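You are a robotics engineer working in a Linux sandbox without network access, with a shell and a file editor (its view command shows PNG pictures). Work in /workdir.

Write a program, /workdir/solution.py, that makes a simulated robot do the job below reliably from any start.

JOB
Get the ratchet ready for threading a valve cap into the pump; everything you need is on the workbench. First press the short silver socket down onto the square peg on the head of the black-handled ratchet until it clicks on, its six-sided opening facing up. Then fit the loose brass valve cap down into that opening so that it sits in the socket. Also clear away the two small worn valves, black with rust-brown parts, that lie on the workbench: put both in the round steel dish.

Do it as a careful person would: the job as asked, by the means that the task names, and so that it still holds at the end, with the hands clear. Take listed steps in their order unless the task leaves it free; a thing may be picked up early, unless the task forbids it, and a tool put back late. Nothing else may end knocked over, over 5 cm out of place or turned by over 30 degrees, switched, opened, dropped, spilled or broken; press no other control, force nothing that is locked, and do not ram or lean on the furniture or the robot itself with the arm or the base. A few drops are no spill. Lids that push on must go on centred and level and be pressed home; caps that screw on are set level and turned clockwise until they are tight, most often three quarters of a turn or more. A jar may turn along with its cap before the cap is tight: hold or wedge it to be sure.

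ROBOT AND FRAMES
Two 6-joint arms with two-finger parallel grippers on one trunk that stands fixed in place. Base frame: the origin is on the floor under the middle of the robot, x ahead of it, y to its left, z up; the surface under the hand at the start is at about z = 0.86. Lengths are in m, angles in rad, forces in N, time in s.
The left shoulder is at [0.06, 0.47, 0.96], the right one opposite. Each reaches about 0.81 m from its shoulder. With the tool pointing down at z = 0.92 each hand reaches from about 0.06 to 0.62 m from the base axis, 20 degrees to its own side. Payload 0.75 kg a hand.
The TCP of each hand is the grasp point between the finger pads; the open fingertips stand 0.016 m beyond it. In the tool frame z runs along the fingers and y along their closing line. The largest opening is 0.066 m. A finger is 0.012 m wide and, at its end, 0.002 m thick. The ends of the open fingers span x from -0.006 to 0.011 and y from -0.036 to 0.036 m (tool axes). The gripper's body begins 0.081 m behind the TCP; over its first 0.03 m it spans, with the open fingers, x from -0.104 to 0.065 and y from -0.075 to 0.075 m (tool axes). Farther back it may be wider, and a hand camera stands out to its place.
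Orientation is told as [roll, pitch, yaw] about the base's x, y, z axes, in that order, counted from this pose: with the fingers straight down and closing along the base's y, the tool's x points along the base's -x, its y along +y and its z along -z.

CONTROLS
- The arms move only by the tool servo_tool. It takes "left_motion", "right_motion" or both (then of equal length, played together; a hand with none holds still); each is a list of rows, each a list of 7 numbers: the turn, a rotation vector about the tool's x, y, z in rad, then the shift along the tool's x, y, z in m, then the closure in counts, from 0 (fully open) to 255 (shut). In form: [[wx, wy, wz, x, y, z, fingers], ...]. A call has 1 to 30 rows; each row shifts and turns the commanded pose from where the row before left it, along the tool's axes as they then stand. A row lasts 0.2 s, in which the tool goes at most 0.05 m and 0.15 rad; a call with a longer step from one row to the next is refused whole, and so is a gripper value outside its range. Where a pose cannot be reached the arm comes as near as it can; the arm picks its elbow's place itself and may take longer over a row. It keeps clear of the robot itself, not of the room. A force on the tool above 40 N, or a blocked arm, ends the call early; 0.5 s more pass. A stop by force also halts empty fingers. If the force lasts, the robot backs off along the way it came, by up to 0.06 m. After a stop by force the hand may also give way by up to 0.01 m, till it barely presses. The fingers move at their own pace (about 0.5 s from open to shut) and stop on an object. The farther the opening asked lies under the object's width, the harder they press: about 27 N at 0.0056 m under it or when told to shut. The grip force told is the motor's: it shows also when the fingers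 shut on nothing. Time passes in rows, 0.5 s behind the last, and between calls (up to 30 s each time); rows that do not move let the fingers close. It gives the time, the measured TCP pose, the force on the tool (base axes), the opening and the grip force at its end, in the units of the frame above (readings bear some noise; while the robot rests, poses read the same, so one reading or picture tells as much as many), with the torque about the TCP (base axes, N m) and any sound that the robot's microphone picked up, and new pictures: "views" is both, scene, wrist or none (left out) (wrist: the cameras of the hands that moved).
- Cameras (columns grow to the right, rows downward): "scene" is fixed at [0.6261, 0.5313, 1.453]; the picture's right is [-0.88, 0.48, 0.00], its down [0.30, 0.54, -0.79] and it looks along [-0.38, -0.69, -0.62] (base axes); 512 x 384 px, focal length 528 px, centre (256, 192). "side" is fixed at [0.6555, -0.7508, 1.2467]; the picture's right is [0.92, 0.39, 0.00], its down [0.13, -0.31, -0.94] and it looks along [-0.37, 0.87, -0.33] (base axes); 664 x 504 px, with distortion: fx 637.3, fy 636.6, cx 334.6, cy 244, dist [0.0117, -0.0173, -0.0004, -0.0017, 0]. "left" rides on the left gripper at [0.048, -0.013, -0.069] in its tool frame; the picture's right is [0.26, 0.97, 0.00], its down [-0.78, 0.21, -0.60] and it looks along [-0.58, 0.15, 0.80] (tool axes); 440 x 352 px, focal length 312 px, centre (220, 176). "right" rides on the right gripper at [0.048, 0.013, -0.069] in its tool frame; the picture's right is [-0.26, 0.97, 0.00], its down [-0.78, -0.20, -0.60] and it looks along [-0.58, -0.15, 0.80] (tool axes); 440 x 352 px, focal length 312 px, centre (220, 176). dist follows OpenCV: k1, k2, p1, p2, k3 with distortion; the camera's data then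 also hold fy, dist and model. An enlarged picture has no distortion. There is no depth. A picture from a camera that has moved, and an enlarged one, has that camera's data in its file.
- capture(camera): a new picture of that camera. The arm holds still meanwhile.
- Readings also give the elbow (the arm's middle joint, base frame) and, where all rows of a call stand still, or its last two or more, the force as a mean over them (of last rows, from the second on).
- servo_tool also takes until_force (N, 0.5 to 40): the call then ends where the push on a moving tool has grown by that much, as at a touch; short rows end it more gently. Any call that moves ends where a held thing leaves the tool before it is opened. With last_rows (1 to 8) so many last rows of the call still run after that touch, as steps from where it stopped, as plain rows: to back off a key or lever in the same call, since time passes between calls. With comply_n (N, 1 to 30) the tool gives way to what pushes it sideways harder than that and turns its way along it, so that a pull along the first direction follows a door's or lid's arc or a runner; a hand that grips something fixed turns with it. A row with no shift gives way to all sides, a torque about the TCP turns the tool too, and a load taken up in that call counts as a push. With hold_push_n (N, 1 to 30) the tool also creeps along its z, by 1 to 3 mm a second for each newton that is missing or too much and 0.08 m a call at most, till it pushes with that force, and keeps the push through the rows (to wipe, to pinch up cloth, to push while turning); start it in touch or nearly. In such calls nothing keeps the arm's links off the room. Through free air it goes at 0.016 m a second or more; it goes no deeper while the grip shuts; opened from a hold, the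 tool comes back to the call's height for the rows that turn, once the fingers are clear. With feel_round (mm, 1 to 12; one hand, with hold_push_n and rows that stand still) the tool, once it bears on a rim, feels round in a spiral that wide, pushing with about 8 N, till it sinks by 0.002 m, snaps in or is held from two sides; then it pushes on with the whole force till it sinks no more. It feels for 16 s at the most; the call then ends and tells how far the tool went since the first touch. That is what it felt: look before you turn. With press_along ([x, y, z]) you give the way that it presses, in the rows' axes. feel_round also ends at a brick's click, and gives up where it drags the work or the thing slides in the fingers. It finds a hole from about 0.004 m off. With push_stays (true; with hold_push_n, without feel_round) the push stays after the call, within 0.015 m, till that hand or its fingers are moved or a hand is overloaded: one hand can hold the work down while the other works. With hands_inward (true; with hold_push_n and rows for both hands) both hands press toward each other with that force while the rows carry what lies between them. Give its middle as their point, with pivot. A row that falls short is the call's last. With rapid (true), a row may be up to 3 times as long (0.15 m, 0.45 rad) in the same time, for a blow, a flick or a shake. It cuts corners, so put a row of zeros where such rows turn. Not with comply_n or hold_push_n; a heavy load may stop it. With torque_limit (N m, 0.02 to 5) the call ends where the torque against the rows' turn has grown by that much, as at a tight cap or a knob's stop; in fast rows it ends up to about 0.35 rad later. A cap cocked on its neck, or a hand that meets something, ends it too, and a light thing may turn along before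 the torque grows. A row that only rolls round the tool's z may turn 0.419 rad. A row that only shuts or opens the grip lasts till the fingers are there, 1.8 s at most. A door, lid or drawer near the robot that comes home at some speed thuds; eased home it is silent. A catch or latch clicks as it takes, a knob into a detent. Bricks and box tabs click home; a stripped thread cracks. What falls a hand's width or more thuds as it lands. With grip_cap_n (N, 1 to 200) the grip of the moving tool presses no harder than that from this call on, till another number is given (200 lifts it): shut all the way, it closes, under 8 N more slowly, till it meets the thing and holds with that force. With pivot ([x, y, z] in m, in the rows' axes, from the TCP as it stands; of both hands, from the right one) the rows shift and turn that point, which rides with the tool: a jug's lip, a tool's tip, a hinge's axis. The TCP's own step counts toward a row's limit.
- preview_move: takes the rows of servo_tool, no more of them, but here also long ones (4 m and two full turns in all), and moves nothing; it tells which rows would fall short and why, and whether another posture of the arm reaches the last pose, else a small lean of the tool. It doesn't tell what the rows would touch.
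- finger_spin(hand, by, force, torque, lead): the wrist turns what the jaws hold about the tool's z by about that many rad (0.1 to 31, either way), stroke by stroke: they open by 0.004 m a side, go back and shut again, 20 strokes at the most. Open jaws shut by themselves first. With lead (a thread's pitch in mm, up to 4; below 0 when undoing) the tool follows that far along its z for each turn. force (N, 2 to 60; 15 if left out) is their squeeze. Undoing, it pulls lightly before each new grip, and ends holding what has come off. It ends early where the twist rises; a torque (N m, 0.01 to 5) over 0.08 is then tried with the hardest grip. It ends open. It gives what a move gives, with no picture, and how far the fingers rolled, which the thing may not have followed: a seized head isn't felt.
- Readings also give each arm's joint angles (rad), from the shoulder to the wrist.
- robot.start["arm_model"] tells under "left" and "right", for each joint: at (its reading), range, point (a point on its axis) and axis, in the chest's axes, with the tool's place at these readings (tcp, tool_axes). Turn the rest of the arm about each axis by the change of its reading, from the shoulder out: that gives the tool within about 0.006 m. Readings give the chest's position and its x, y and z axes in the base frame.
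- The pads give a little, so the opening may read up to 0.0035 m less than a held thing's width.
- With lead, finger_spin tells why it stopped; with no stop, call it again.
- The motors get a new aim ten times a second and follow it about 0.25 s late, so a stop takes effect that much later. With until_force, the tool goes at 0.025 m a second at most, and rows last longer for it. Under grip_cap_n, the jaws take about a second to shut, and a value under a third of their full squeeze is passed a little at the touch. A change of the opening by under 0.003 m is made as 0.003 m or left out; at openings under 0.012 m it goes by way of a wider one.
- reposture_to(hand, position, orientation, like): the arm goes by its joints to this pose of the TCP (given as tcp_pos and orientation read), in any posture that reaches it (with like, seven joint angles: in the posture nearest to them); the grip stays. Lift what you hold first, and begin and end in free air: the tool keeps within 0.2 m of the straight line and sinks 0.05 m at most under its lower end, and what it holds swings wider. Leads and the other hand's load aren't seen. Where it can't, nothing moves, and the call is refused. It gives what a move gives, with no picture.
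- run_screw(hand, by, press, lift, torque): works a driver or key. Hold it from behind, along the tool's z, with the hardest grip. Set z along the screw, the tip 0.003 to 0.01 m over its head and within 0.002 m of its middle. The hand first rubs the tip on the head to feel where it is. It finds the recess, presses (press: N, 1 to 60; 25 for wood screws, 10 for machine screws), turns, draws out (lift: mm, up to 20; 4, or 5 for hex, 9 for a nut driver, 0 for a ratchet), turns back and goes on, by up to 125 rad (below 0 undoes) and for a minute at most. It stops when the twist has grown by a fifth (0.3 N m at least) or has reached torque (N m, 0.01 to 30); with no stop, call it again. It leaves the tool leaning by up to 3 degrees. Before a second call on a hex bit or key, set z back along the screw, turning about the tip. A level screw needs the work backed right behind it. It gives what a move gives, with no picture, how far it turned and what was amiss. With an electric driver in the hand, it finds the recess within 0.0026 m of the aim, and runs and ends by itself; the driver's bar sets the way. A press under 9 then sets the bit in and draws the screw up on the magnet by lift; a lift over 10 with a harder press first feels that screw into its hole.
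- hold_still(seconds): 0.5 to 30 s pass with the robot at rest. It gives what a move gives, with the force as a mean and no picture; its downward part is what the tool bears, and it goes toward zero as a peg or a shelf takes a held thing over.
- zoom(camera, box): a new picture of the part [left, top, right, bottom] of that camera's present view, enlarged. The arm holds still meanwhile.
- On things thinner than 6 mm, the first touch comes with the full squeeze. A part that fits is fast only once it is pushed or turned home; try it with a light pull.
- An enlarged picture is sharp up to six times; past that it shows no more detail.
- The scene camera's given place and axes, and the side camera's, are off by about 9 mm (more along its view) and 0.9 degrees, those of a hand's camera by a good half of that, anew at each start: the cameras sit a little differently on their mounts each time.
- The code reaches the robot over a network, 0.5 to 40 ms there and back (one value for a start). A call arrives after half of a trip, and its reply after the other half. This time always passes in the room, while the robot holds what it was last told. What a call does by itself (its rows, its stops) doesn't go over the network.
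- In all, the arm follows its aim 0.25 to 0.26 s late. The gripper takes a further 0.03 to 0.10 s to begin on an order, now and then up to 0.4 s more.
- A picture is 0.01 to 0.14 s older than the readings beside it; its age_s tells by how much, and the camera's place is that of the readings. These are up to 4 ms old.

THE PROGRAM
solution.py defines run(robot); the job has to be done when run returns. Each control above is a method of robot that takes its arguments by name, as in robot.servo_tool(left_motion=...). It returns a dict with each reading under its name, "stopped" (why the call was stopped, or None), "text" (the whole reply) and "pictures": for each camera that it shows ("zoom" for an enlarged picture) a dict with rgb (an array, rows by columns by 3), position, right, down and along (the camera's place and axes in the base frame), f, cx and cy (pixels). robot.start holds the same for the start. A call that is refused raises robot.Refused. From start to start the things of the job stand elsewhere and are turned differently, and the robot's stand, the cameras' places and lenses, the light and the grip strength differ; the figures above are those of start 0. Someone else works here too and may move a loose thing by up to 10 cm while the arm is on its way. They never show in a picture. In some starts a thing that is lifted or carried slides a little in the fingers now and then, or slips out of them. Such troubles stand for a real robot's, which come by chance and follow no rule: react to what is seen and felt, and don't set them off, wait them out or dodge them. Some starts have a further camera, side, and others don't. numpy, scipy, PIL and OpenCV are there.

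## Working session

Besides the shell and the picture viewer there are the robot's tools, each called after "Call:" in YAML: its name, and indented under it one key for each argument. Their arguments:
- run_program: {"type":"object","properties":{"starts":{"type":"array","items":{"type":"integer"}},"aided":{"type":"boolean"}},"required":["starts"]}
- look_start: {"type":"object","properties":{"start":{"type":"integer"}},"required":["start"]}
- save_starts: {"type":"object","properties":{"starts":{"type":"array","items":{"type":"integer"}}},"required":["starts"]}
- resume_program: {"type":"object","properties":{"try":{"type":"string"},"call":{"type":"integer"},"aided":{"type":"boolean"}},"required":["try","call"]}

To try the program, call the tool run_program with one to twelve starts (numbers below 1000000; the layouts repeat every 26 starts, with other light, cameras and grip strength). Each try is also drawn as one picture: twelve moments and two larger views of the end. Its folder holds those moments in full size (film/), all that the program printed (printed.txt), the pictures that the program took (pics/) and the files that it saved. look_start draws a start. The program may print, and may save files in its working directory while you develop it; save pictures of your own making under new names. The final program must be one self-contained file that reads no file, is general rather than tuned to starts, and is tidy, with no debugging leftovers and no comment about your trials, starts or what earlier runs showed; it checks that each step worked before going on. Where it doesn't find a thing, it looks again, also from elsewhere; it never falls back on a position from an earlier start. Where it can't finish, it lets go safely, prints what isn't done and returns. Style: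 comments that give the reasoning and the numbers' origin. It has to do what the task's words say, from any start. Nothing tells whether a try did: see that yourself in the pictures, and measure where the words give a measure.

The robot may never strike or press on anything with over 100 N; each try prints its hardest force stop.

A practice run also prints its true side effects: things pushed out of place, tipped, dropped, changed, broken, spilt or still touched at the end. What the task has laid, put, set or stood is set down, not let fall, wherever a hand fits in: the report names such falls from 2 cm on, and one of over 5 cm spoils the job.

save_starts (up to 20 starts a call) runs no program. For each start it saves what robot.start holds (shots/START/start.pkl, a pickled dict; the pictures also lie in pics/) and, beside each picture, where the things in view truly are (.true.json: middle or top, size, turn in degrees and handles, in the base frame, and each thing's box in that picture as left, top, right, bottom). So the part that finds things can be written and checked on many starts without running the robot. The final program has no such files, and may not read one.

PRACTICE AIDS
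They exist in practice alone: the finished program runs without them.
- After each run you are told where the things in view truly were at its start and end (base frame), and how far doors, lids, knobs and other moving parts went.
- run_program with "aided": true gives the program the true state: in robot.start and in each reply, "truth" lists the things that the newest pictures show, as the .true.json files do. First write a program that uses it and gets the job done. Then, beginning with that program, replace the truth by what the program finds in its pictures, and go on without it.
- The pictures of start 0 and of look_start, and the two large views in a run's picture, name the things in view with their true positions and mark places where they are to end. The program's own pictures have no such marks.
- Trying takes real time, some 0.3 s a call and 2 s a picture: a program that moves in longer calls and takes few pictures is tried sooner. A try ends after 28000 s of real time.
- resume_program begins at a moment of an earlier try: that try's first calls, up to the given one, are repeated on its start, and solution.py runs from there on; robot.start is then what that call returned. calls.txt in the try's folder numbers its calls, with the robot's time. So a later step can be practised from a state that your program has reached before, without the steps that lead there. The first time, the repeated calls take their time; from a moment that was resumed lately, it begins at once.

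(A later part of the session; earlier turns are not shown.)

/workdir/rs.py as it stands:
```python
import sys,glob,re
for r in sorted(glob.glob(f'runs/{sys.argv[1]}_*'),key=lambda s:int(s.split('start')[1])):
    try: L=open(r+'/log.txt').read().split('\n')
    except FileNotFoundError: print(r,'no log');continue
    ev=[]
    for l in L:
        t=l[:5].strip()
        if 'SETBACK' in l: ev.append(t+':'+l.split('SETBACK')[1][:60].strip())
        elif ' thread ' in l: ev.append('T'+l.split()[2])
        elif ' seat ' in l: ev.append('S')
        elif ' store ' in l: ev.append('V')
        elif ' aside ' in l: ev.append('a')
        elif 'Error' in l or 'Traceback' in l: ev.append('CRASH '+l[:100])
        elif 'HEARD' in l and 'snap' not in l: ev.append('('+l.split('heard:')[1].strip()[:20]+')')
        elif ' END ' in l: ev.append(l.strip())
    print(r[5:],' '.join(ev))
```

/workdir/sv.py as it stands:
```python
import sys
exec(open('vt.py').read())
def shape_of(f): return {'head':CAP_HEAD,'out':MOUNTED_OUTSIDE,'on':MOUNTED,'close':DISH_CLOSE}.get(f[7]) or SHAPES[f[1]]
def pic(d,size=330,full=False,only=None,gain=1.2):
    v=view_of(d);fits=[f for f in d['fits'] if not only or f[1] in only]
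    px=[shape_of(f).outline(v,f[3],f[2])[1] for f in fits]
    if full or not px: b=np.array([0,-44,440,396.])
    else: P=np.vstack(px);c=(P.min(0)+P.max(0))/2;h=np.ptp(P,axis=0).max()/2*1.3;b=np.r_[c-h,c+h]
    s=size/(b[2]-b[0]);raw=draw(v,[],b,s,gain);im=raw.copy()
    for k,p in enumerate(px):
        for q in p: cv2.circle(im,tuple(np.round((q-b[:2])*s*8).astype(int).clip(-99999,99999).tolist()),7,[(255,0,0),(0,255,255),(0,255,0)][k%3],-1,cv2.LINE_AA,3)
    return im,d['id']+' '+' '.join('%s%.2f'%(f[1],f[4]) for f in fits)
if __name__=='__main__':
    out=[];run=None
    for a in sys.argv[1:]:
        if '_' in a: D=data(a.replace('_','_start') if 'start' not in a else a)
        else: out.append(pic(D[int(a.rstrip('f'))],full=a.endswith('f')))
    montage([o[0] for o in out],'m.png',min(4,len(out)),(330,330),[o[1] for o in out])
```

Call:
run_program:
  starts: [7,9,11,12,13,15,16,17]
  aided: true

```text
start 7: the program ran to its end; ended at 234 s after 185 calls; force stops 0; side effects: none; picture: runs/032_start7/film.png
truly, at the start (base frame, m): ratchet wrench drive middle [0.31, -0.008, 0.887], turned to -0.0 degrees (shut 0.0, open 360.0); brass valve cap middle [0.442, -0.011, 0.873], turned 18.0 degrees; wrench socket middle [0.424, 0.301, 0.876], turned -117.0 degrees; worn valve middle [0.366, 0.063, 0.869], turned -3.0 degrees; steel parts dish middle [0.303, -0.279, 0.881], turned -155.0 degrees; worn valve middle [0.442, -0.085, 0.869], turned 3.0 degrees; ratchet wrench middle [0.31, 0.103, 0.874], turned -90.0 degrees; ratchet wrench reversing dial middle [0.31, -0.008, 0.863], turned to -0.0 degrees (shut 0.0, open 40.0); coupler sleeve middle [0.568, 0.168, 1.209], slid to -0.0 (shut 0.0, open 0.005); wheel middle [0.543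, -0.134, 0.962], turned to -0.0 degrees (shut 0.0, open 360.0); off button middle [0.566, -0.162, 1.194], slid to -0.0 (shut 0.0, open 0.004); on button middle [0.566, -0.162, 1.214], slid to -0.0 (shut 0.0, open 0.004); flat screwdriver middle [0.502, 0.418, 0.87], turned 1.0 degrees; relief valve middle [0.63, 0.011, 1.144], turned 0.0 degrees; brass blanking plug middle [0.635, 0.033, 1.208], turned 0.0 degrees; pressure knob middle [0.639, 0.168, 1.279], turned to 0.0 degrees (shut 0.0, open 330.0)
truly, at the end (base frame, m): ratchet wrench drive middle [0.312, -0.009, 0.887], turned to 4.3 degrees (shut 0.0, open 360.0); brass valve cap middle [0.313, -0.01, 0.91], turned 10.0 degrees; wrench socket middle [0.312, -0.009, 0.898], turned -171.0 degrees; worn valve middle [0.328, -0.278, 0.883], turned -2.0 degrees; steel parts dish middle [0.303, -0.279, 0.881], turned -155.0 degrees; worn valve middle [0.276, -0.279, 0.883], turned -57.0 degrees; ratchet wrench middle [0.311, 0.102, 0.874], turned -90.0 degrees; off button middle [0.566, -0.162, 1.194], slid to -0.0 (shut 0.0, open 0.004); on button middle [0.566, -0.162, 1.214], slid to -0.0 (shut 0.0, open 0.004); coupler sleeve middle [0.568, 0.168, 1.209], slid to -0.0 (shut 0.0, open 0.005); flat screwdriver middle [0.502, 0.418, 0.87], turned 1.0 degrees; wheel middle [0.543, -0.134, 0.962], turned to -0.0 degrees (shut 0.0, open 360.0); torque setting grip middle [0.398, 0.509, 0.874], turned to 0.0 degrees (shut 0.0, open 300.0); ratchet wrench reversing dial middle [0.312, -0.009, 0.863], turned to -0.0 degrees (shut 0.0, open 40.0); long-nose pliers middle [0.403, 0.587, 0.866], turned 8.0 degrees; pressure knob middle [0.639, 0.168, 1.279], turned to 0.0 degrees (shut 0.0, open 330.0)
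truly, parts that move: ratchet wrench drive turns from 0 (shut) to 360 (open) degrees: -0 at the start, -0.1 to 4.3 on the way, 4.3 at the end; ratchet wrench reversing dial turns from 0 (shut) to 40 (open) degrees: -0 at the start, -0 to 0.1 on the way, -0 at the end; coupler sleeve slides from 0 (shut) to 5 (open) mm: -0 at the start, -0 to -0 on the way, -0 at the end; wheel turns from 0 (shut) to 360 (open) degrees: -0 at the start, -0 to -0 on the way, -0 at the end; off button slides from 0 (shut) to 4 (open) mm: -0 at the start, -0 to -0 on the way, -0 at the end; on button slides from 0 (shut) to 4 (open) mm: -0 at the start, -0 to -0 on the way, -0 at the end; pressure knob turns from 0 (shut) to 330 (open) degrees: 0 at the start, 0 to 0 on the way, 0 at the end; torque setting grip turns from 0 (shut) to 300 (open) degrees: 0 at the start, 0 to 0 on the way, 0 at the end
Looking again: the socket is not where it was.
Done: the socket has clicked on, the cap sits in it, and both valves are in the dish.

start 9: the program ran to its end; ended at 459 s after 337 calls; force stops 0; side effects: none; picture: runs/032_start9/film.png
truly, at the start (base frame, m): ratchet wrench drive middle [0.31, -0.008, 0.887], turned to -0.0 degrees (shut 0.0, open 360.0); brass valve cap middle [0.377, 0.239, 0.873], turned 103.0 degrees; wrench socket middle [0.444, 0.261, 0.876], turned -19.0 degrees; worn valve middle [0.351, -0.058, 0.869], turned 100.0 degrees; steel parts dish middle [0.363, -0.315, 0.881], turned 36.0 degrees; worn valve middle [0.352, 0.006, 0.869], turned 0.0 degrees; ratchet wrench reversing dial middle [0.31, -0.008, 0.863], turned to -0.0 degrees (shut 0.0, open 40.0); ratchet wrench middle [0.31, 0.103, 0.874], turned -90.0 degrees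; coupler sleeve middle [0.568, 0.168, 1.209], slid to -0.0 (shut 0.0, open 0.005); flat screwdriver middle [0.502, 0.417, 0.87], turned 1.0 degrees; wheel middle [0.543, -0.134, 0.962], turned to -0.0 degrees (shut 0.0, open 360.0); off button middle [0.566, -0.162, 1.194], slid to -0.0 (shut 0.0, open 0.004); on button middle [0.566, -0.162, 1.214], slid to -0.0 (shut 0.0, open 0.004); torque setting grip middle [0.399, 0.509, 0.874], turned to 0.0 degrees (shut 0.0, open 300.0); pressure knob middle [0.639, 0.168, 1.279], turned to 0.0 degrees (shut 0.0, open 330.0); relief valve middle [0.63, 0.011, 1.144], turned 0.0 degrees
truly, at the end (base frame, m): ratchet wrench drive middle [0.311, -0.009, 0.887], turned to 4.3 degrees (shut 0.0, open 360.0); brass valve cap middle [0.312, -0.011, 0.91], turned 43.0 degrees; wrench socket middle [0.311, -0.009, 0.898], turned -81.0 degrees; worn valve middle [0.347, -0.333, 0.883], turned 141.0 degrees; steel parts dish middle [0.363, -0.315, 0.881], turned 36.0 degrees; worn valve middle [0.377, -0.295, 0.883], turned 23.0 degrees; ratchet wrench middle [0.311, 0.102, 0.874], turned -90.0 degrees; off button middle [0.566, -0.162, 1.194], slid to -0.0 (shut 0.0, open 0.004); coupler sleeve middle [0.568, 0.168, 1.209], slid to -0.0 (shut 0.0, open 0.005); on button middle [0.566, -0.162, 1.214], slid to -0.0 (shut 0.0, open 0.004); flat screwdriver middle [0.502, 0.417, 0.87], turned 1.0 degrees; torque setting grip middle [0.399, 0.509, 0.874], turned to 0.0 degrees (shut 0.0, open 300.0); wheel middle [0.543, -0.134, 0.962], turned to -0.0 degrees (shut 0.0, open 360.0); warning tag middle [0.639, -0.306, 1.099], turned to -0.0 degrees (shut 0.0, open 80.0); ratchet wrench reversing dial middle [0.311, -0.009, 0.863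], turned to 1.7 degrees (shut 0.0, open 40.0); long-nose pliers middle [0.403, 0.587, 0.866], turned 8.0 degrees
truly, parts that move: ratchet wrench drive turns from 0 (shut) to 360 (open) degrees: -0 at the start, -0.2 to 4.3 on the way, 4.3 at the end; ratchet wrench reversing dial turns from 0 (shut) to 40 (open) degrees: -0 at the start, -0 to 2.2 on the way, 1.7 at the end; coupler sleeve slides from 0 (shut) to 5 (open) mm: -0 at the start, -0 to -0 on the way, -0 at the end; wheel turns from 0 (shut) to 360 (open) degrees: -0 at the start, -0 to -0 on the way, -0 at the end; off button slides from 0 (shut) to 4 (open) mm: -0 at the start, -0 to -0 on the way, -0 at the end; on button slides from 0 (shut) to 4 (open) mm: -0 at the start, -0 to -0 on the way, -0 at the end; torque setting grip turns from 0 (shut) to 300 (open) degrees: 0 at the start, 0 to 0 on the way, 0 at the end; pressure knob turns from 0 (shut) to 330 (open) degrees: 0 at the start, 0 to 0 on the way, 0 at the end
Looking again: the cap is not where it was.
Looking again: no loose valve is to be seen.
Looking again: no loose valve is to be seen.
Looking again: no loose valve is to be seen.
Looking again: no loose valve is to be seen.
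Looking again: no loose valve is to be seen.
Looking again: no loose valve is to be seen.
Looking again: no loose valve is to be seen.
Not done: only 1 of the two valves seen in the dish.

start 11: the program ran to its end; ended at 411 s after 318 calls; force stops 0; side effects: none; picture: runs/032_start11/film.png
truly, at the start (base frame, m): ratchet wrench drive middle [0.31, -0.008, 0.887], turned to -0.0 degrees (shut 0.0, open 360.0); brass valve cap middle [0.376, 0.002, 0.873], turned -141.0 degrees; wrench socket middle [0.36, 0.286, 0.876], turned 55.0 degrees; worn valve middle [0.385, -0.06, 0.869], turned -68.0 degrees; steel parts dish middle [0.363, -0.256, 0.881], turned 23.0 degrees; worn valve middle [0.448, 0.052, 0.869], turned 144.0 degrees; ratchet wrench middle [0.31, 0.103, 0.874], turned -90.0 degrees; ratchet wrench reversing dial middle [0.31, -0.008, 0.863], turned to -0.0 degrees (shut 0.0, open 40.0); coupler sleeve middle [0.568, 0.168, 1.209], slid to -0.0 (shut 0.0, open 0.005); off button middle [0.566, -0.162, 1.194], slid to -0.0 (shut 0.0, open 0.004); wheel middle [0.543, -0.134, 0.962], turned to -0.0 degrees (shut 0.0, open 360.0); on button middle [0.566, -0.162, 1.214], slid to -0.0 (shut 0.0, open 0.004); flat screwdriver middle [0.502, 0.418, 0.87], turned 1.0 degrees; pressure knob middle [0.639, 0.168, 1.279], turned to 0.0 degrees (shut 0.0, open 330.0); torque setting grip middle [0.398, 0.509, 0.874], turned to 0.0 degrees (shut 0.0, open 300.0); warning tag middle [0.639, -0.305, 1.099], turned to -0.0 degrees (shut 0.0, open 80.0)
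truly, at the end (base frame, m): ratchet wrench drive middle [0.309, -0.012, 0.887], turned to 2.6 degrees (shut 0.0, open 360.0); brass valve cap middle [0.308, -0.013, 0.91], turned -116.0 degrees; wrench socket middle [0.309, -0.012, 0.898], turned 6.0 degrees; worn valve middle [0.376, -0.236, 0.883], turned -67.0 degrees; steel parts dish middle [0.363, -0.256, 0.881], turned 23.0 degrees; worn valve middle [0.352, -0.281, 0.883], turned 130.0 degrees; ratchet wrench middle [0.312, 0.099, 0.874], turned -91.0 degrees; off button middle [0.566, -0.162, 1.194], slid to -0.0 (shut 0.0, open 0.004); coupler sleeve middle [0.568, 0.168, 1.209], slid to -0.0 (shut 0.0, open 0.005); on button middle [0.566, -0.162, 1.214], slid to -0.0 (shut 0.0, open 0.004); flat screwdriver middle [0.502, 0.418, 0.87], turned 1.0 degrees; wheel middle [0.543, -0.134, 0.962], turned to -0.0 degrees (shut 0.0, open 360.0); torque setting grip middle [0.398, 0.509, 0.874], turned to 0.0 degrees (shut 0.0, open 300.0); warning tag middle [0.639, -0.305, 1.099], turned to -0.0 degrees (shut 0.0, open 80.0); ratchet wrench reversing dial middle [0.309, -0.012, 0.863], turned to 0.1 degrees (shut 0.0, open 40.0); long-nose pliers middle [0.403, 0.587, 0.866], turned 8.0 degrees
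truly, parts that move: ratchet wrench drive turns from 0 (shut) to 360 (open) degrees: -0 at the start, -0.1 to 2.6 on the way, 2.6 at the end; ratchet wrench reversing dial turns from 0 (shut) to 40 (open) degrees: -0 at the start, -0 to 0.1 on the way, 0.1 at the end; coupler sleeve slides from 0 (shut) to 5 (open) mm: -0 at the start, -0 to -0 on the way, -0 at the end; off button slides from 0 (shut) to 4 (open) mm: -0 at the start, -0 to -0 on the way, -0 at the end; wheel turns from 0 (shut) to 360 (open) degrees: -0 at the start, -0 to -0 on the way, -0 at the end; on button slides from 0 (shut) to 4 (open) mm: -0 at the start, -0 to -0 on the way, -0 at the end; pressure knob turns from 0 (shut) to 330 (open) degrees: 0 at the start, 0 to 0 on the way, 0 at the end; torque setting grip turns from 0 (shut) to 300 (open) degrees: 0 at the start, 0 to 0 on the way, 0 at the end
Looking again: stopped in row 4 (left hand): the held thing left the tool; the commanded pose is now the measured one.
Looking again: stopped in row 4 (left hand): the held thing left the tool; the commanded pose is now the measured one.
Done: the socket has clicked on, the cap sits in it, and both valves are in the dish.

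start 12: the program ran to its end; ended at 270 s after 226 calls; force stops 0; side effects: none; picture: runs/032_start12/film.png
truly, at the start (base frame, m): ratchet wrench drive middle [0.31, -0.008, 0.887], turned to -0.0 degrees (shut 0.0, open 360.0); brass valve cap middle [0.385, 0.221, 0.873], turned -74.0 degrees; wrench socket middle [0.456, 0.062, 0.876], turned 134.0 degrees; worn valve middle [0.373, -0.088, 0.869], turned -151.0 degrees; steel parts dish middle [0.398, -0.243, 0.881], turned 163.0 degrees; worn valve middle [0.434, -0.048, 0.869], turned -35.0 degrees; ratchet wrench middle [0.31, 0.103, 0.874], turned -90.0 degrees; wheel middle [0.543, -0.134, 0.962], turned to -0.0 degrees (shut 0.0, open 360.0); off button middle [0.566, -0.162, 1.194], slid to -0.0 (shut 0.0, open 0.004); on button middle [0.566, -0.162, 1.214], slid to -0.0 (shut 0.0, open 0.004); relief valve middle [0.63, 0.011, 1.144], turned 0.0 degrees; brass blanking plug middle [0.635, 0.033, 1.208], turned 0.0 degrees; flat screwdriver middle [0.502, 0.418, 0.87], turned 1.0 degrees; warning tag middle [0.639, -0.305, 1.099], turned to -0.0 degrees (shut 0.0, open 80.0)
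truly, at the end (base frame, m): ratchet wrench drive middle [0.31, -0.012, 0.887], turned to 5.8 degrees (shut 0.0, open 360.0); brass valve cap middle [0.312, -0.014, 0.91], turned -112.0 degrees; wrench socket middle [0.31, -0.012, 0.898], turned -171.0 degrees; worn valve middle [0.415, -0.225, 0.883], turned -152.0 degrees; steel parts dish middle [0.398, -0.243, 0.881], turned 163.0 degrees; worn valve middle [0.386, -0.264, 0.883], turned -10.0 degrees; ratchet wrench middle [0.309, 0.099, 0.874], turned -90.0 degrees; off button middle [0.566, -0.162, 1.194], slid to -0.0 (shut 0.0, open 0.004); on button middle [0.566, -0.162, 1.214], slid to -0.0 (shut 0.0, open 0.004); torque setting grip middle [0.398, 0.509, 0.874], turned to 0.0 degrees (shut 0.0, open 300.0); wheel middle [0.543, -0.134, 0.962], turned to -0.0 degrees (shut 0.0, open 360.0); warning tag middle [0.639, -0.305, 1.099], turned to -0.0 degrees (shut 0.0, open 80.0); long-nose pliers middle [0.403, 0.587, 0.866], turned 8.0 degrees; pliers handle middle [0.378, 0.62, 0.866], turned to 16.0 degrees (shut 0.0, open 24.0)
truly, parts that move: ratchet wrench drive turns from 0 (shut) to 360 (open) degrees: -0 at the start, -0.2 to 5.8 on the way, 5.8 at the end; wheel turns from 0 (shut) to 360 (open) degrees: -0 at the start, -0 to -0 on the way, -0 at the end; off button slides from 0 (shut) to 4 (open) mm: -0 at the start, -0 to -0 on the way, -0 at the end; on button slides from 0 (shut) to 4 (open) mm: -0 at the start, -0 to -0 on the way, -0 at the end; warning tag turns from 0 (shut) to 80 (open) degrees: -0 at the start, -0 to -0 on the way, -0 at the end; torque setting grip turns from 0 (shut) to 300 (open) degrees: 0 at the start, 0 to 0 on the way, 0 at the end; pliers handle turns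 from 0 (shut) to 24 (open) degrees: 16 at the start, 16 to 16 on the way, 16 at the end; ratchet wrench reversing dial turns from 0 (shut) to 40 (open) degrees: -0 at the start, -0 to 0.7 on the way, -0 at the end
Looking again: a pose is out of reach.
Done: the socket has clicked on, the cap sits in it, and both valves are in the dish.

start 13: the program ran to its end; ended at 362 s after 307 calls; force stops 0; side effects: none; picture: runs/032_start13/film.png
truly, at the start (base frame, m): ratchet wrench drive middle [0.36, -0.008, 0.887], turned to -0.0 degrees (shut 0.0, open 360.0); brass valve cap middle [0.527, 0.161, 0.873], turned -147.0 degrees; wrench socket middle [0.431, 0.244, 0.876], turned 149.0 degrees; worn valve middle [0.363, -0.077, 0.869], turned 117.0 degrees; steel parts dish middle [0.371, -0.21, 0.881], turned 102.0 degrees; worn valve middle [0.457, 0.126, 0.869], turned 106.0 degrees; ratchet wrench reversing dial middle [0.36, -0.008, 0.863], turned to -0.0 degrees (shut 0.0, open 40.0); ratchet wrench middle [0.36, 0.103, 0.874], turned -90.0 degrees; wheel middle [0.593, -0.134, 0.962], turned to -0.0 degrees (shut 0.0, open 360.0); off button middle [0.616, -0.162, 1.194], slid to -0.0 (shut 0.0, open 0.004); on button middle [0.616, -0.162, 1.214], slid to -0.0 (shut 0.0, open 0.004); coupler sleeve middle [0.618, 0.168, 1.209], slid to -0.0 (shut 0.0, open 0.005); relief valve middle [0.68, 0.011, 1.144], turned 0.0 degrees; brass blanking plug middle [0.685, 0.033, 1.208], turned 0.0 degrees
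truly, at the end (base frame, m): ratchet wrench drive middle [0.361, -0.008, 0.887], turned to 6.9 degrees (shut 0.0, open 360.0); brass valve cap middle [0.363, -0.009, 0.91], turned 163.0 degrees; wrench socket middle [0.361, -0.008, 0.898], turned 103.0 degrees; worn valve middle [0.389, -0.182, 0.883], turned 84.0 degrees; steel parts dish middle [0.371, -0.21, 0.881], turned 102.0 degrees; worn valve middle [0.357, -0.232, 0.883], turned 151.0 degrees; ratchet wrench middle [0.36, 0.103, 0.874], turned -90.0 degrees; flat screwdriver middle [0.552, 0.417, 0.87], turned 1.0 degrees; off button middle [0.616, -0.162, 1.194], slid to -0.0 (shut 0.0, open 0.004); on button middle [0.616, -0.162, 1.214], slid to -0.0 (shut 0.0, open 0.004); coupler sleeve middle [0.618, 0.168, 1.209], slid to -0.0 (shut 0.0, open 0.005); torque setting grip middle [0.449, 0.509, 0.874], turned to 0.0 degrees (shut 0.0, open 300.0); wheel middle [0.593, -0.134, 0.962], turned to -0.0 degrees (shut 0.0, open 360.0); ratchet wrench reversing dial middle [0.361, -0.008, 0.863], turned to 0.2 degrees (shut 0.0, open 40.0); warning tag middle [0.689, -0.306, 1.099], turned to -0.0 degrees (shut 0.0, open 80.0)
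truly, parts that move: ratchet wrench drive turns from 0 (shut) to 360 (open) degrees: -0 at the start, -0.1 to 6.9 on the way, 6.9 at the end; ratchet wrench reversing dial turns from 0 (shut) to 40 (open) degrees: -0 at the start, -0 to 0.2 on the way, 0.2 at the end; wheel turns from 0 (shut) to 360 (open) degrees: -0 at the start, -0 to -0 on the way, -0 at the end; off button slides from 0 (shut) to 4 (open) mm: -0 at the start, -0 to -0 on the way, -0 at the end; on button slides from 0 (shut) to 4 (open) mm: -0 at the start, -0 to -0 on the way, -0 at the end; coupler sleeve slides from 0 (shut) to 5 (open) mm: -0 at the start, -0 to -0 on the way, -0 at the end; warning tag turns from 0 (shut) to 80 (open) degrees: -0 at the start, -0 to -0 on the way, -0 at the end; pressure knob turns from 0 (shut) to 330 (open) degrees: 0 at the start, 0 to 0 on the way, 0 at the end
Looking again: the cap does not go into the socket.
Done: the socket has clicked on, the cap sits in it, and both valves are in the dish.

start 15: the program ran to its end; ended at 315 s after 255 calls; force stops 0; side effects: none; picture: runs/032_start15/film.png
truly, at the start (base frame, m): ratchet wrench drive middle [0.31, -0.008, 0.887], turned to -0.0 degrees (shut 0.0, open 360.0); brass valve cap middle [0.428, -0.033, 0.873], turned 89.0 degrees; wrench socket middle [0.44, 0.198, 0.876], turned 20.0 degrees; worn valve middle [0.47, -0.029, 0.869], turned -70.0 degrees; steel parts dish middle [0.314, -0.249, 0.881], turned -13.0 degrees; worn valve middle [0.357, 0.053, 0.869], turned -74.0 degrees; ratchet wrench middle [0.31, 0.103, 0.874], turned -90.0 degrees; wheel middle [0.543, -0.134, 0.962], turned to -0.0 degrees (shut 0.0, open 360.0); off button middle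 [0.566, -0.162, 1.194], slid to -0.0 (shut 0.0, open 0.004); on button middle [0.566, -0.162, 1.214], slid to -0.0 (shut 0.0, open 0.004); coupler sleeve middle [0.568, 0.168, 1.209], slid to -0.0 (shut 0.0, open 0.005); relief valve middle [0.63, 0.011, 1.144], turned 0.0 degrees; brass blanking plug middle [0.635, 0.033, 1.208], turned 0.0 degrees; warning tag middle [0.639, -0.306, 1.099], turned to -0.0 degrees (shut 0.0, open 80.0); flat screwdriver middle [0.502, 0.417, 0.87], turned 1.0 degrees; pressure knob middle [0.639, 0.168, 1.279], turned to 0.0 degrees (shut 0.0, open 330.0)
truly, at the end (base frame, m): ratchet wrench drive middle [0.313, -0.008, 0.887], turned to -0.1 degrees (shut 0.0, open 360.0); brass valve cap middle [0.315, -0.008, 0.91], turned 98.0 degrees; wrench socket middle [0.313, -0.008, 0.898], turned -83.0 degrees; worn valve middle [0.3, -0.268, 0.883], turned -67.0 degrees; steel parts dish middle [0.314, -0.249, 0.881], turned -13.0 degrees; worn valve middle [0.327, -0.223, 0.883], turned -165.0 degrees; ratchet wrench middle [0.311, 0.103, 0.874], turned -89.0 degrees; coupler sleeve middle [0.568, 0.168, 1.209], slid to -0.0 (shut 0.0, open 0.005); off button middle [0.566, -0.162, 1.194], slid to -0.0 (shut 0.0, open 0.004); flat screwdriver middle [0.502, 0.417, 0.87], turned 1.0 degrees; on button middle [0.566, -0.162, 1.214], slid to -0.0 (shut 0.0, open 0.004); torque setting grip middle [0.399, 0.509, 0.874], turned to 0.0 degrees (shut 0.0, open 300.0); wheel middle [0.543, -0.134, 0.962], turned to -0.0 degrees (shut 0.0, open 360.0); warning tag middle [0.639, -0.306, 1.099], turned to -0.0 degrees (shut 0.0, open 80.0); long-nose pliers middle [0.403, 0.587, 0.866], turned 8.0 degrees; pressure knob middle [0.639, 0.168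, 1.279], turned to 0.0 degrees (shut 0.0, open 330.0)
truly, parts that move: ratchet wrench drive turns from 0 (shut) to 360 (open) degrees: -0 at the start, -0.2 to -0 on the way, -0.1 at the end; wheel turns from 0 (shut) to 360 (open) degrees: -0 at the start, -0 to -0 on the way, -0 at the end; off button slides from 0 (shut) to 4 (open) mm: -0 at the start, -0 to -0 on the way, -0 at the end; on button slides from 0 (shut) to 4 (open) mm: -0 at the start, -0 to -0 on the way, -0 at the end; coupler sleeve slides from 0 (shut) to 5 (open) mm: -0 at the start, -0 to -0 on the way, -0 at the end; warning tag turns from 0 (shut) to 80 (open) degrees: -0 at the start, -0 to -0 on the way, -0 at the end; pressure knob turns from 0 (shut) to 330 (open) degrees: 0 at the start, 0 to 0 on the way, 0 at the end; torque setting grip turns from 0 (shut) to 300 (open) degrees: 0 at the start, 0 to 0 on the way, 0 at the end
Looking again: no loose valve is to be seen.
Done: the socket has clicked on, the cap sits in it, and both valves are in the dish.

start 16: the program ran to its end; ended at 405 s after 289 calls; force stops 0; side effects: socket tipped; picture: runs/032_start16/film.png
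truly, at the start (base frame, m): ratchet wrench drive middle [0.31, -0.008, 0.887], turned to -0.0 degrees (shut 0.0, open 360.0); brass valve cap middle [0.399, 0.227, 0.873], turned 101.0 degrees; wrench socket middle [0.442, 0.043, 0.876], turned 62.0 degrees; worn valve middle [0.304, -0.082, 0.869], turned 170.0 degrees; steel parts dish middle [0.426, -0.219, 0.881], turned -5.0 degrees; worn valve middle [0.362, 0.006, 0.869], turned 140.0 degrees; ratchet wrench middle [0.31, 0.103, 0.874], turned -90.0 degrees; ratchet wrench reversing dial middle [0.31, -0.008, 0.863], turned to -0.0 degrees (shut 0.0, open 40.0); wheel middle [0.543, -0.134, 0.962], turned to -0.0 degrees (shut 0.0, open 360.0); off button middle [0.566, -0.162, 1.194], slid to -0.0 (shut 0.0, open 0.004); coupler sleeve middle [0.568, 0.168, 1.209], slid to -0.0 (shut 0.0, open 0.005); on button middle [0.566, -0.162, 1.214], slid to -0.0 (shut 0.0, open 0.004); brass blanking plug middle [0.635, 0.033, 1.208], turned 0.0 degrees; pressure knob middle [0.639, 0.168, 1.279], turned to 0.0 degrees (shut 0.0, open 330.0); flat screwdriver middle [0.502, 0.418, 0.87], turned 1.0 degrees
truly, at the end (base frame, m): ratchet wrench drive middle [0.31, -0.008, 0.887], turned to 1.0 degrees (shut 0.0, open 360.0); brass valve cap middle [0.399, 0.227, 0.873], turned 101.0 degrees; wrench socket middle [0.321, 0.27, 0.875], turned 67.0 degrees; worn valve middle [0.412, -0.242, 0.883], turned 166.0 degrees; steel parts dish middle [0.426, -0.219, 0.881], turned -5.0 degrees; worn valve middle [0.414, -0.198, 0.883], turned -162.0 degrees; ratchet wrench middle [0.31, 0.103, 0.874], turned -90.0 degrees; coupler sleeve middle [0.568, 0.168, 1.209], slid to -0.0 (shut 0.0, open 0.005); off button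 middle [0.566, -0.162, 1.194], slid to -0.0 (shut 0.0, open 0.004); on button middle [0.566, -0.162, 1.214], slid to -0.0 (shut 0.0, open 0.004); flat screwdriver middle [0.502, 0.418, 0.87], turned 1.0 degrees; wheel middle [0.543, -0.134, 0.962], turned to -0.0 degrees (shut 0.0, open 360.0); torque setting grip middle [0.398, 0.509, 0.874], turned to 0.0 degrees (shut 0.0, open 300.0); ratchet wrench reversing dial middle [0.31, -0.008, 0.863], turned to 0.1 degrees (shut 0.0, open 40.0); long-nose pliers middle [0.403, 0.587, 0.866], turned 8.0 degrees; pressure knob middle [0.639, 0.168, 1.279], turned to 0.0 degrees (shut 0.0, open 330.0)
truly, parts that move: ratchet wrench drive turns from 0 (shut) to 360 (open) degrees: -0 at the start, -0 to 1 on the way, 1 at the end; ratchet wrench reversing dial turns from 0 (shut) to 40 (open) degrees: -0 at the start, -0 to 0.1 on the way, 0.1 at the end; wheel turns from 0 (shut) to 360 (open) degrees: -0 at the start, -0 to -0 on the way, -0 at the end; off button slides from 0 (shut) to 4 (open) mm: -0 at the start, -0 to -0 on the way, -0 at the end; coupler sleeve slides from 0 (shut) to 5 (open) mm: -0 at the start, -0 to -0 on the way, -0 at the end; on button slides from 0 (shut) to 4 (open) mm: -0 at the start, -0 to -0 on the way, -0 at the end; pressure knob turns from 0 (shut) to 330 (open) degrees: 0 at the start, 0 to 0 on the way, 0 at the end; torque setting grip turns from 0 (shut) to 300 (open) degrees: 0 at the start, 0 to 0 on the way, 0 at the end
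Looking again: the socket has turned too far in the fingers.
Looking again: the socket is not where it was.
Looking again: the socket is not where it was.
Looking again: the socket is not where it was.
Looking again: the socket is not where it was.
Looking again: the socket is not where it was.
Looking again: the socket is not where it was.
Not done: the socket is not on the ratchet, and so the cap is not in it.

start 17: the program ran to its end; ended at 286 s after 226 calls; force stops 0; side effects: none; picture: runs/032_start17/film.png
truly, at the start (base frame, m): ratchet wrench drive middle [0.31, 0.042, 0.887], turned to -0.0 degrees (shut 0.0, open 360.0); brass valve cap middle [0.451, 0.26, 0.873], turned -89.0 degrees; wrench socket middle [0.403, 0.342, 0.876], turned 80.0 degrees; worn valve middle [0.36, 0.088, 0.869], turned -22.0 degrees; steel parts dish middle [0.436, -0.154, 0.881], turned 142.0 degrees; worn valve middle [0.456, 0.126, 0.869], turned 38.0 degrees; flat screwdriver middle [0.502, 0.467, 0.87], turned 1.0 degrees; torque setting grip middle [0.399, 0.559, 0.874], turned to 0.0 degrees (shut 0.0, open 300.0); coupler sleeve middle [0.568, 0.218, 1.209], slid to -0.0 (shut 0.0, open 0.005); wheel middle [0.543, -0.084, 0.962], turned to -0.0 degrees (shut 0.0, open 360.0); ratchet wrench middle [0.31, 0.153, 0.874], turned -90.0 degrees; off button middle [0.566, -0.112, 1.194], slid to -0.0 (shut 0.0, open 0.004); torque wrench middle [0.575, 0.55, 0.874], turned -3.0 degrees; on button middle [0.566, -0.112, 1.214], slid to -0.0 (shut 0.0, open 0.004); long-nose pliers middle [0.403, 0.637, 0.866], turned 8.0 degrees; pliers handle middle [0.378, 0.67, 0.866], turned to 16.0 degrees (shut 0.0, open 24.0)
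truly, at the end (base frame, m): ratchet wrench drive middle [0.312, 0.041, 0.887], turned to 1.8 degrees (shut 0.0, open 360.0); brass valve cap middle [0.314, 0.042, 0.91], turned -170.0 degrees; wrench socket middle [0.312, 0.041, 0.898], turned 8.0 degrees; worn valve middle [0.451, -0.127, 0.883], turned -164.0 degrees; steel parts dish middle [0.436, -0.154, 0.881], turned 142.0 degrees; worn valve middle [0.424, -0.173, 0.883], turned 23.0 degrees; ratchet wrench middle [0.311, 0.152, 0.874], turned -90.0 degrees; coupler sleeve middle [0.568, 0.218, 1.209], slid to -0.0 (shut 0.0, open 0.005); off button middle [0.566, -0.112, 1.194], slid to -0.0 (shut 0.0, open 0.004); on button middle [0.566, -0.112, 1.214], slid to -0.0 (shut 0.0, open 0.004); flat screwdriver middle [0.502, 0.467, 0.87], turned 1.0 degrees; warning tag middle [0.639, -0.256, 1.099], turned to -0.0 degrees (shut 0.0, open 80.0); wheel middle [0.543, -0.084, 0.962], turned to -0.0 degrees (shut 0.0, open 360.0); pressure knob middle [0.639, 0.218, 1.279], turned to 0.0 degrees (shut 0.0, open 330.0); relief valve middle [0.63, 0.061, 1.144], turned 0.0 degrees; brass blanking plug middle [0.635, 0.083, 1.208], turned 0.0 degrees
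truly, parts that move: ratchet wrench drive turns from 0 (shut) to 360 (open) degrees: -0 at the start, -0 to 1.9 on the way, 1.8 at the end; torque setting grip turns from 0 (shut) to 300 (open) degrees: 0 at the start, 0 to 0 on the way, 0 at the end; coupler sleeve slides from 0 (shut) to 5 (open) mm: -0 at the start, -0 to -0 on the way, -0 at the end; wheel turns from 0 (shut) to 360 (open) degrees: -0 at the start, -0 to -0 on the way, -0 at the end; off button slides from 0 (shut) to 4 (open) mm: -0 at the start, -0 to -0 on the way, -0 at the end; on button slides from 0 (shut) to 4 (open) mm: -0 at the start, -0 to -0 on the way, -0 at the end; pliers handle turns from 0 (shut) to 24 (open) degrees: 16 at the start, 16 to 16 on the way, 16 at the end; pressure knob turns from 0 (shut) to 330 (open) degrees: 0 at the start, 0 to 0 on the way, 0 at the end
Done: the socket has clicked on, the cap sits in it, and both valves are in the dish.
```

```bash
cd /workdir && python3 rs.py 032; grep -v "locate dish\|calib" runs/032_start16/log.txt | awk '$1>24 && $1<135' | cut -c1-165 | grep -v "notice\|survey"
```

```text
032_start7 32:the socket is not where it was T0 S V V 234 END cpu 15
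032_start9 T0 94:the cap is not where it was S V 196:no loose valve is to be seen V 269:no loose valve is to be seen 315:no loose valve is to be seen 354:no loose valve is to be seen 379:no loose valve is to be seen 426:no loose valve is to be seen 453:no loose valve is to be seen 459 END cpu 28
032_start11 T0 S 108:stopped in row 4 (left hand): the held thing left the tool; a a 191:stopped in row 4 (left hand): the held thing left the tool; a S V a V 411 END cpu 23
032_start12 T0 T0 74:a pose is out of reach a T0 S V V 270 END cpu 16
032_start13 T0 S S S 150:the cap does not go into the socket a S S V a V 362 END cpu 23
032_start15 T0 S a V a V 288:no loose valve is to be seen 315 END cpu 16
032_start16 T0 85:the socket has turned too far in the fingers a 136:the socket is not where it was 173:the socket is not where it was 216:the socket is not where it was 253:the socket is not where it was 293:the socket is not where it was 330:the socket is not where it was V V 405 END cpu 25
032_start17 T0 S a V a V 286 END cpu 15
   29    #7 identify socket(446,37,-4 t2 y-3 s0.48) d [-0.5  0.7 -3.9] | off true [ 4. -6. -4.] tilt 0
   29 inspect [446.3  37.3 856.1] [right yaw 75 lean 17 cost 0.2]
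   35    #8 locate socket(443,51,2 t2 y2 s0.62) d [-3.  14.   6.1] | off true [1. 8. 2.] tilt 0
   35   votes [ 0.  -2.4 -3.6 -4.4 -1.2  4.2]
   35 fetch socket(443,51,2 t2 y2 s0.62) direct [left yaw -75 lean 15 cost 0.4] detour [left yaw -45 lean 22 cost 4.2]
   43    #9 locate socket(444,43,-4 t2 y-3 s0.39) d [ 0.8 -8.2 -5.8] | off true [ 1.  0. -4.] tilt 0
   48    #10 locate socket(442,40,-3 t3 y-4 s0.45) d [-2.4 -3.3  0.4] | off true [-1. -3. -3.] tilt 0
   51   opening 0.028
   52    #11 load socket(440,38,7 t4 y-12 s0.55) d [-1.6 -1.9 -0.3] | off true [ 0. -6. -5.] tilt 6
   52 thread 0 [left yaw -27 lean 18 cost 0.4]
   57    #12 load socket(288,-36,58 t19 y34 s0.69) d [ 0.2 -0.1 -0.1] | off true [  0. -12.   7.] tilt 17
   57    #12 locate peg(317,-20,9 t3 y3 s0.59) d [  4.9 -25.3   6.7] | off true [  6. -13.   9.] tilt None
   58    #13 load socket(297,-45,52 t20 y33 s0.71) d [-0.4  0.5  0.2] | off true [  0. -12.   7.] tilt 18
   58    #13 locate peg(317,-19,10 t5 y1 s0.68) d [-0.3  0.9  1.2] | off true [  5. -12.  10.] tilt None
   60    #14 load socket(329,11,52 t21 y34 s0.69) d [-0.2  0.1 -0. ] | off true [ -0. -13.   6.] tilt 19
   60    #14 locate peg(305,-25,2 t3 y3 s0.00) d [-12.1  -4.5  -7. ] | off true [ -6. -18.   2.] tilt None
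   61    #15 load socket(312,-16,50 t21 y33 s0.71) d [-0.1  0.  -0. ] | off true [ -1. -13.   7.] tilt 19
   65      hover along -3.9 across 0.3 z 4.2 [ 1.3 -2.4  4.9] | true along 1 across 4 z 7 tilt 19 yaw 2 ERR peg (-5.3 -4.1 -1.9) (-3.6 -3.3 -3.0) (-5.3 -4.1 -1.9) me
   69      slid along 3.6 across 0.9 z 1.3 [-7.1 15.8  3.6] | true along 8 across 5 z 4 tilt 18 yaw 0
   73      righted along 5.9 across 1.9 z -6.0 [-7.9 19.7 -0.4] | true along 9 across -2 z 1 tilt 3 yaw 2
   74     press [314.3 -22.  924.7] [-9.3 19.3  2.6] False
   75     press [314.3 -22.  924.7] [-5.4 12.   8. ] False
   76     press [314.4 -22.1 924.7] [-1.6  1.6 14.2] False
   76     press [314.4 -22.1 924.7] [-3.7  8.7 15.7] False
   77     press [314.4 -22.1 924.7] [-0.6 -2.5 22.5] False
   78     press [313.9 -22.6 920.2] [-1.3 -0.3 19.5] False
   79     press [313.2 -18.1 900.6] [  5.6 -13.3  17.4] False
   80     press [313.2 -18.1 900.6] [  5.8 -15.9  20.2] False
   80     press [313.1 -18.1 900.6] [ 5.1 -8.8 21.2] False
   85    #16 load socket(307,-7,62 t60 y53 s0.43) d [-11.1  10.7  11.9] | off true [ -1.   1. -13.] tilt 35
   85 SETBACK the socket has turned too far in the fingers
   86 aside [left yaw -30 lean -10 cost 12.0] socket(297,289,14 t87 y57 s0.43)
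   91    #17 load socket(316,271,52 t162 y47 s0.31) d [ 16.9 -17.8  16.4] | off true [  3.   1. -13.] tilt 59
  122 inspect [315.7  23.4 875. ] [left yaw -60 lean 17 cost 0.0]
  127    #24 locate peg(313,-15,-7 t1 y-0 s0.66) d [ -2.3 -38.7  -6.9] | off true [ 3. -7. -7.] tilt None
  127 inspect [352.1 275.9 860. ] [left yaw -45 lean 17 cost 0.1]
  130    #25 identify socket(333,288,17 t92 y39 s0.36) d [16.3  6.5 16.7] | off true [1. 7. 1.] tilt 66
  130   votes [ 0.   0.  -1.8 -3.4 -1.8  0. ]
  130 fetch socket(333,288,17 t92 y39 s0.36) direct None detour [left yaw 44 lean 5 cost 16.4]
```

```bash
cd /workdir && grep -h "stored" runs/032_start9/log.txt runs/032_start15/log.txt | cut -c1-120; grep -B4 "out of reach" runs/032_start12/log.txt | cut -c1-170;  grep "down\|hover\|seat" runs/032_start13/log.txt | cut -c1-200; grep -B12 "no loose" runs/032_start15/log.txt | cut -c1-170
```

```text
  162   stored
  196   stored valve(342,-335,14 t0 y0 s0.34)
  219   stored valve(346,-336,14 t0 y0 s0.39)
  257   stored valve(364,-295,14 t0 y0 s0.72)
  291   stored valve(366,-295,14 t0 y0 s0.70)
  337   stored valve(366,-295,14 t0 y0 s0.70)
  375   stored valve(366,-295,14 t0 y0 s0.65)
  403   stored valve(366,-295,14 t0 y0 s0.61)
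  453   stored valve(366,-295,14 t0 y0 s0.57)
  135   stored
  211   stored valve(330,-214,14 t0 y0 s0.68)
  281   stored valve(332,-212,14 t0 y0 s0.70)
  310   stored valve(303,-257,14 t0 y0 s0.32) valve(332,-212,14 t0 y0 s0.67)
   67      slid along 3.2 across 0.2 z 0.8 [-10.   15.4   3.8] | true along -4 across -3 z 1 tilt 20 yaw -30
   72      righted along 5.4 across -0.6 z -1.4 [-8.7  9.7  1.2] | true along -3 across -1 z 1 tilt 1 yaw -31
   74    #17 load socket(311,-13,49 t2 y39 s0.71) d [ 0.1  0.2 -0. ] | off true [-2. -7.  6.] tilt 1
   74 thread 0 [left yaw -81 lean 31 cost 0.4]
   74 SETBACK a pose is out of reach
   70      hover along -4.3 across 0.9 z 1.7 [ 2.1 -1.5  4.4] | true along -5 across 1 z 3 tilt 20 yaw -0 ERR peg (-3.7 2.6 -3.3) (-1.3 0.6 -2.9) (1.9 -1.8 1.0) mean (0.3 -0.6 -1.0)
  104 seat [left yaw -87 lean 38 cost 0.9]
  117      hover along 0.4 across -0.1 z 3.4 [ 2.4 -3.   5.7] | true along 3 across 0 z 7 tilt 1 yaw 1 ERR socket (-2.3 0.3 -3.9) (-2.2 -1.1 -2.4) (-2.3 0.3 -3.9) mean (-2.2 -0.4 -3.1)
  121      down along 2.2 across 1.3 z -9.5 [ 1.9 -2.3  8.6] | true along 5 across 1 z -6 tilt 1 yaw 1
  123 seat [left yaw -87 lean 39 cost 0.9]
  131      hover along 0.3 across 0.7 z 3.0 [ 2.7 -1.4  5.5] | true along 6 across 1 z 3 tilt 0 yaw 0 ERR socket (-2.6 1.5 -4.0) (-5.6 0.7 -0.4) (-5.1 -2.2 1.4) mean (-5.3 -0.7 0.5)
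  133      down along 3.8 across 0.3 z 0.4 [ 2.5 -1.9 10. ] | true along 8 across 1 z 1 tilt 1 yaw 1
  136 seat [left yaw -85 lean 38 cost 0.9]
  143      hover along -0.4 across -0.2 z 3.6 [ 3.  -1.   6.8] | true along 2 across -2 z 7 tilt 1 yaw 0 ERR socket (-0.0 1.6 -4.2) (-4.3 1.2 -1.6) (-0.0 1.6 -4.2) mean (-2.2 1.4 -2.9)
  148      down along 5.6 across 0.2 z -9.6 [ 3.9 -2.  11.7] | true along 6 across -1 z -7 tilt 1 yaw 1
  208 seat [right yaw 33 lean 17 cost 0.2]
  218      hover along -0.7 across -0.6 z 2.2 [2.  1.9 5.2] | true along 2 across -3 z 2 tilt 1 yaw -1 ERR socket (-2.3 -1.0 -1.4) (-3.1 2.2 -0.0) (-3.1 2.7 1.4) mean (-3.1 2.5 0.7)
  221      down along 3.0 across 0.7 z -4.9 [ 6.2 11.1 13.3] | true along 4 across -1 z -6 tilt 1 yaw -8
  224 seat [right yaw 35 lean 15 cost 0.1]
  231      hover along -0.0 across -0.2 z 4.2 [1.6 2.8 5.1] | true along 1 across -2 z 5 tilt 0 yaw 0 ERR socket (1.0 -0.8 -2.3) (-0.4 1.6 -1.2) (-2.2 2.2 0.6) mean (-1.3 1.9 -0.3)
  236      down along 0.8 across 0.6 z -15.8 [-1.1 -1.8  8.2] | true along 1 across -1 z -15 tilt 0 yaw 0
  257    #46 locate valve(415,-54,6 t1 y42 s0.63) d [-1.  -0.6  6.7] | off true [-2.  6.  6.] tilt 0
  261    #47 locate valve(418,-52,2 t1 y41 s0.63) d [ 2.2  1.2 -3.9] | off true [1. 7. 2.] tilt 0
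  264   opening 0.0148
  265 store [right yaw 60 lean 4 cost 1.7] valve(305,-259,14 t1 y41 s0.63)
  269    #49 locate dish(314,-241,3 t3 y1 s0.65) d [-3.2 -2.7 -2.4] | off true [-0.  8.  3.] tilt 0
  277 inspect [ 317.6 -237.9  865. ] [right yaw 45 lean 3 cost 0.2]
  281    #50 locate dish(318,-238,5 t3 y2 s0.84) d [ 0.4  0.2 -0.2] | off true [ 4. 10.  5.] tilt 0
  281   stored valve(332,-212,14 t0 y0 s0.70)
  281 inspect [316.1 -45.2 860. ] [right yaw 60 lean 17 cost 0.0]
  283   notice cap(363,85,0 t0 y0 s0.50)
  283 inspect [362.9  85.5 860. ] [left yaw -60 lean 17 cost 0.0]
  288   notice
  288 SETBACK no loose valve is to be seen
```

```bash
cd /workdir && python3 sv.py 032_16 12 13 14 14f 032_13 $(grep "locate socket" runs/032_start13/log.txt | awk '$1>104 && $1<145 {print substr($2,2)}' | head -8) && grep "locate socket\|load" runs/032_start13/log.txt | awk '$1>104 && $1<135' | cut -c1-130
```

```text
  110    #23 load cap(314,-18,80 t5 y-87 s0.63) d [ 0.8 -0.8 -0.2] | off true [-3. -5. -2.] tilt 1
  110    #23 locate socket(361,-15,24 t4 y33 s0.58) d [-4.9 -3.1  0.8] | off true [-0. -7.  2.] tilt 0
  111    #24 load cap(326,-15,64 t3 y-89 s0.61) d [-1.1  0.2 -0.1] | off true [-4. -6. -2.] tilt 0
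  111    #24 locate socket(360,-13,22 t3 y33 s0.63) d [-0.4  1.5 -1.6] | off true [-0. -6.  0.] tilt 0
  113    #25 load cap(393,-12,65 t5 y-86 s0.63) d [ 0.9  0.1 -0.3] | off true [-3. -6. -2.] tilt 1
  113    #25 locate socket(361,-10,18 t4 y34 s0.33) d [ 0.3  4.8 -5.8] | off true [ 0. -3. -4.] tilt 0
  114    #26 load cap(360,-18,65 t3 y-89 s0.59) d [-0.7 -1.2 -0.2] | off true [-4. -7. -3.] tilt 1
  123    #27 load cap(361,-12,62 t4 y-86 s0.63) d [0.6 1.5 0.4] | off true [-3. -5. -2.] tilt 1
  126    #28 load cap(308,-17,79 t4 y-87 s0.60) d [-0.3 -0.   0. ] | off true [-2. -5. -1.] tilt 1
  126    #28 locate socket(360,-14,24 t4 y33 s0.59) d [-0.6 -0.2  1.4] | off true [-1. -7.  2.] tilt 0
  127    #29 load cap(323,-16,67 t3 y-88 s0.61) d [-0.1 -0.8 -0.6] | off true [-4. -7. -2.] tilt 0
  127    #29 locate socket(363,-14,21 t3 y33 s0.59) d [ 2.8  0.7 -3.6] | off true [ 2. -6. -1.] tilt 0
  129    #30 load cap(388,-9,69 t4 y-86 s0.60) d [0.1 1.1 0.9] | off true [-4. -6. -3.] tilt 1
  129    #30 locate socket(363,-11,19 t4 y34 s0.36) d [ 2.6  3.7 -5.4] | off true [ 2. -3. -3.] tilt 0
  130    #31 load cap(362,-13,62 t4 y-86 s0.59) d [-0.1 -0.4 -0.2] | off true [-4. -5. -2.] tilt 0
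```

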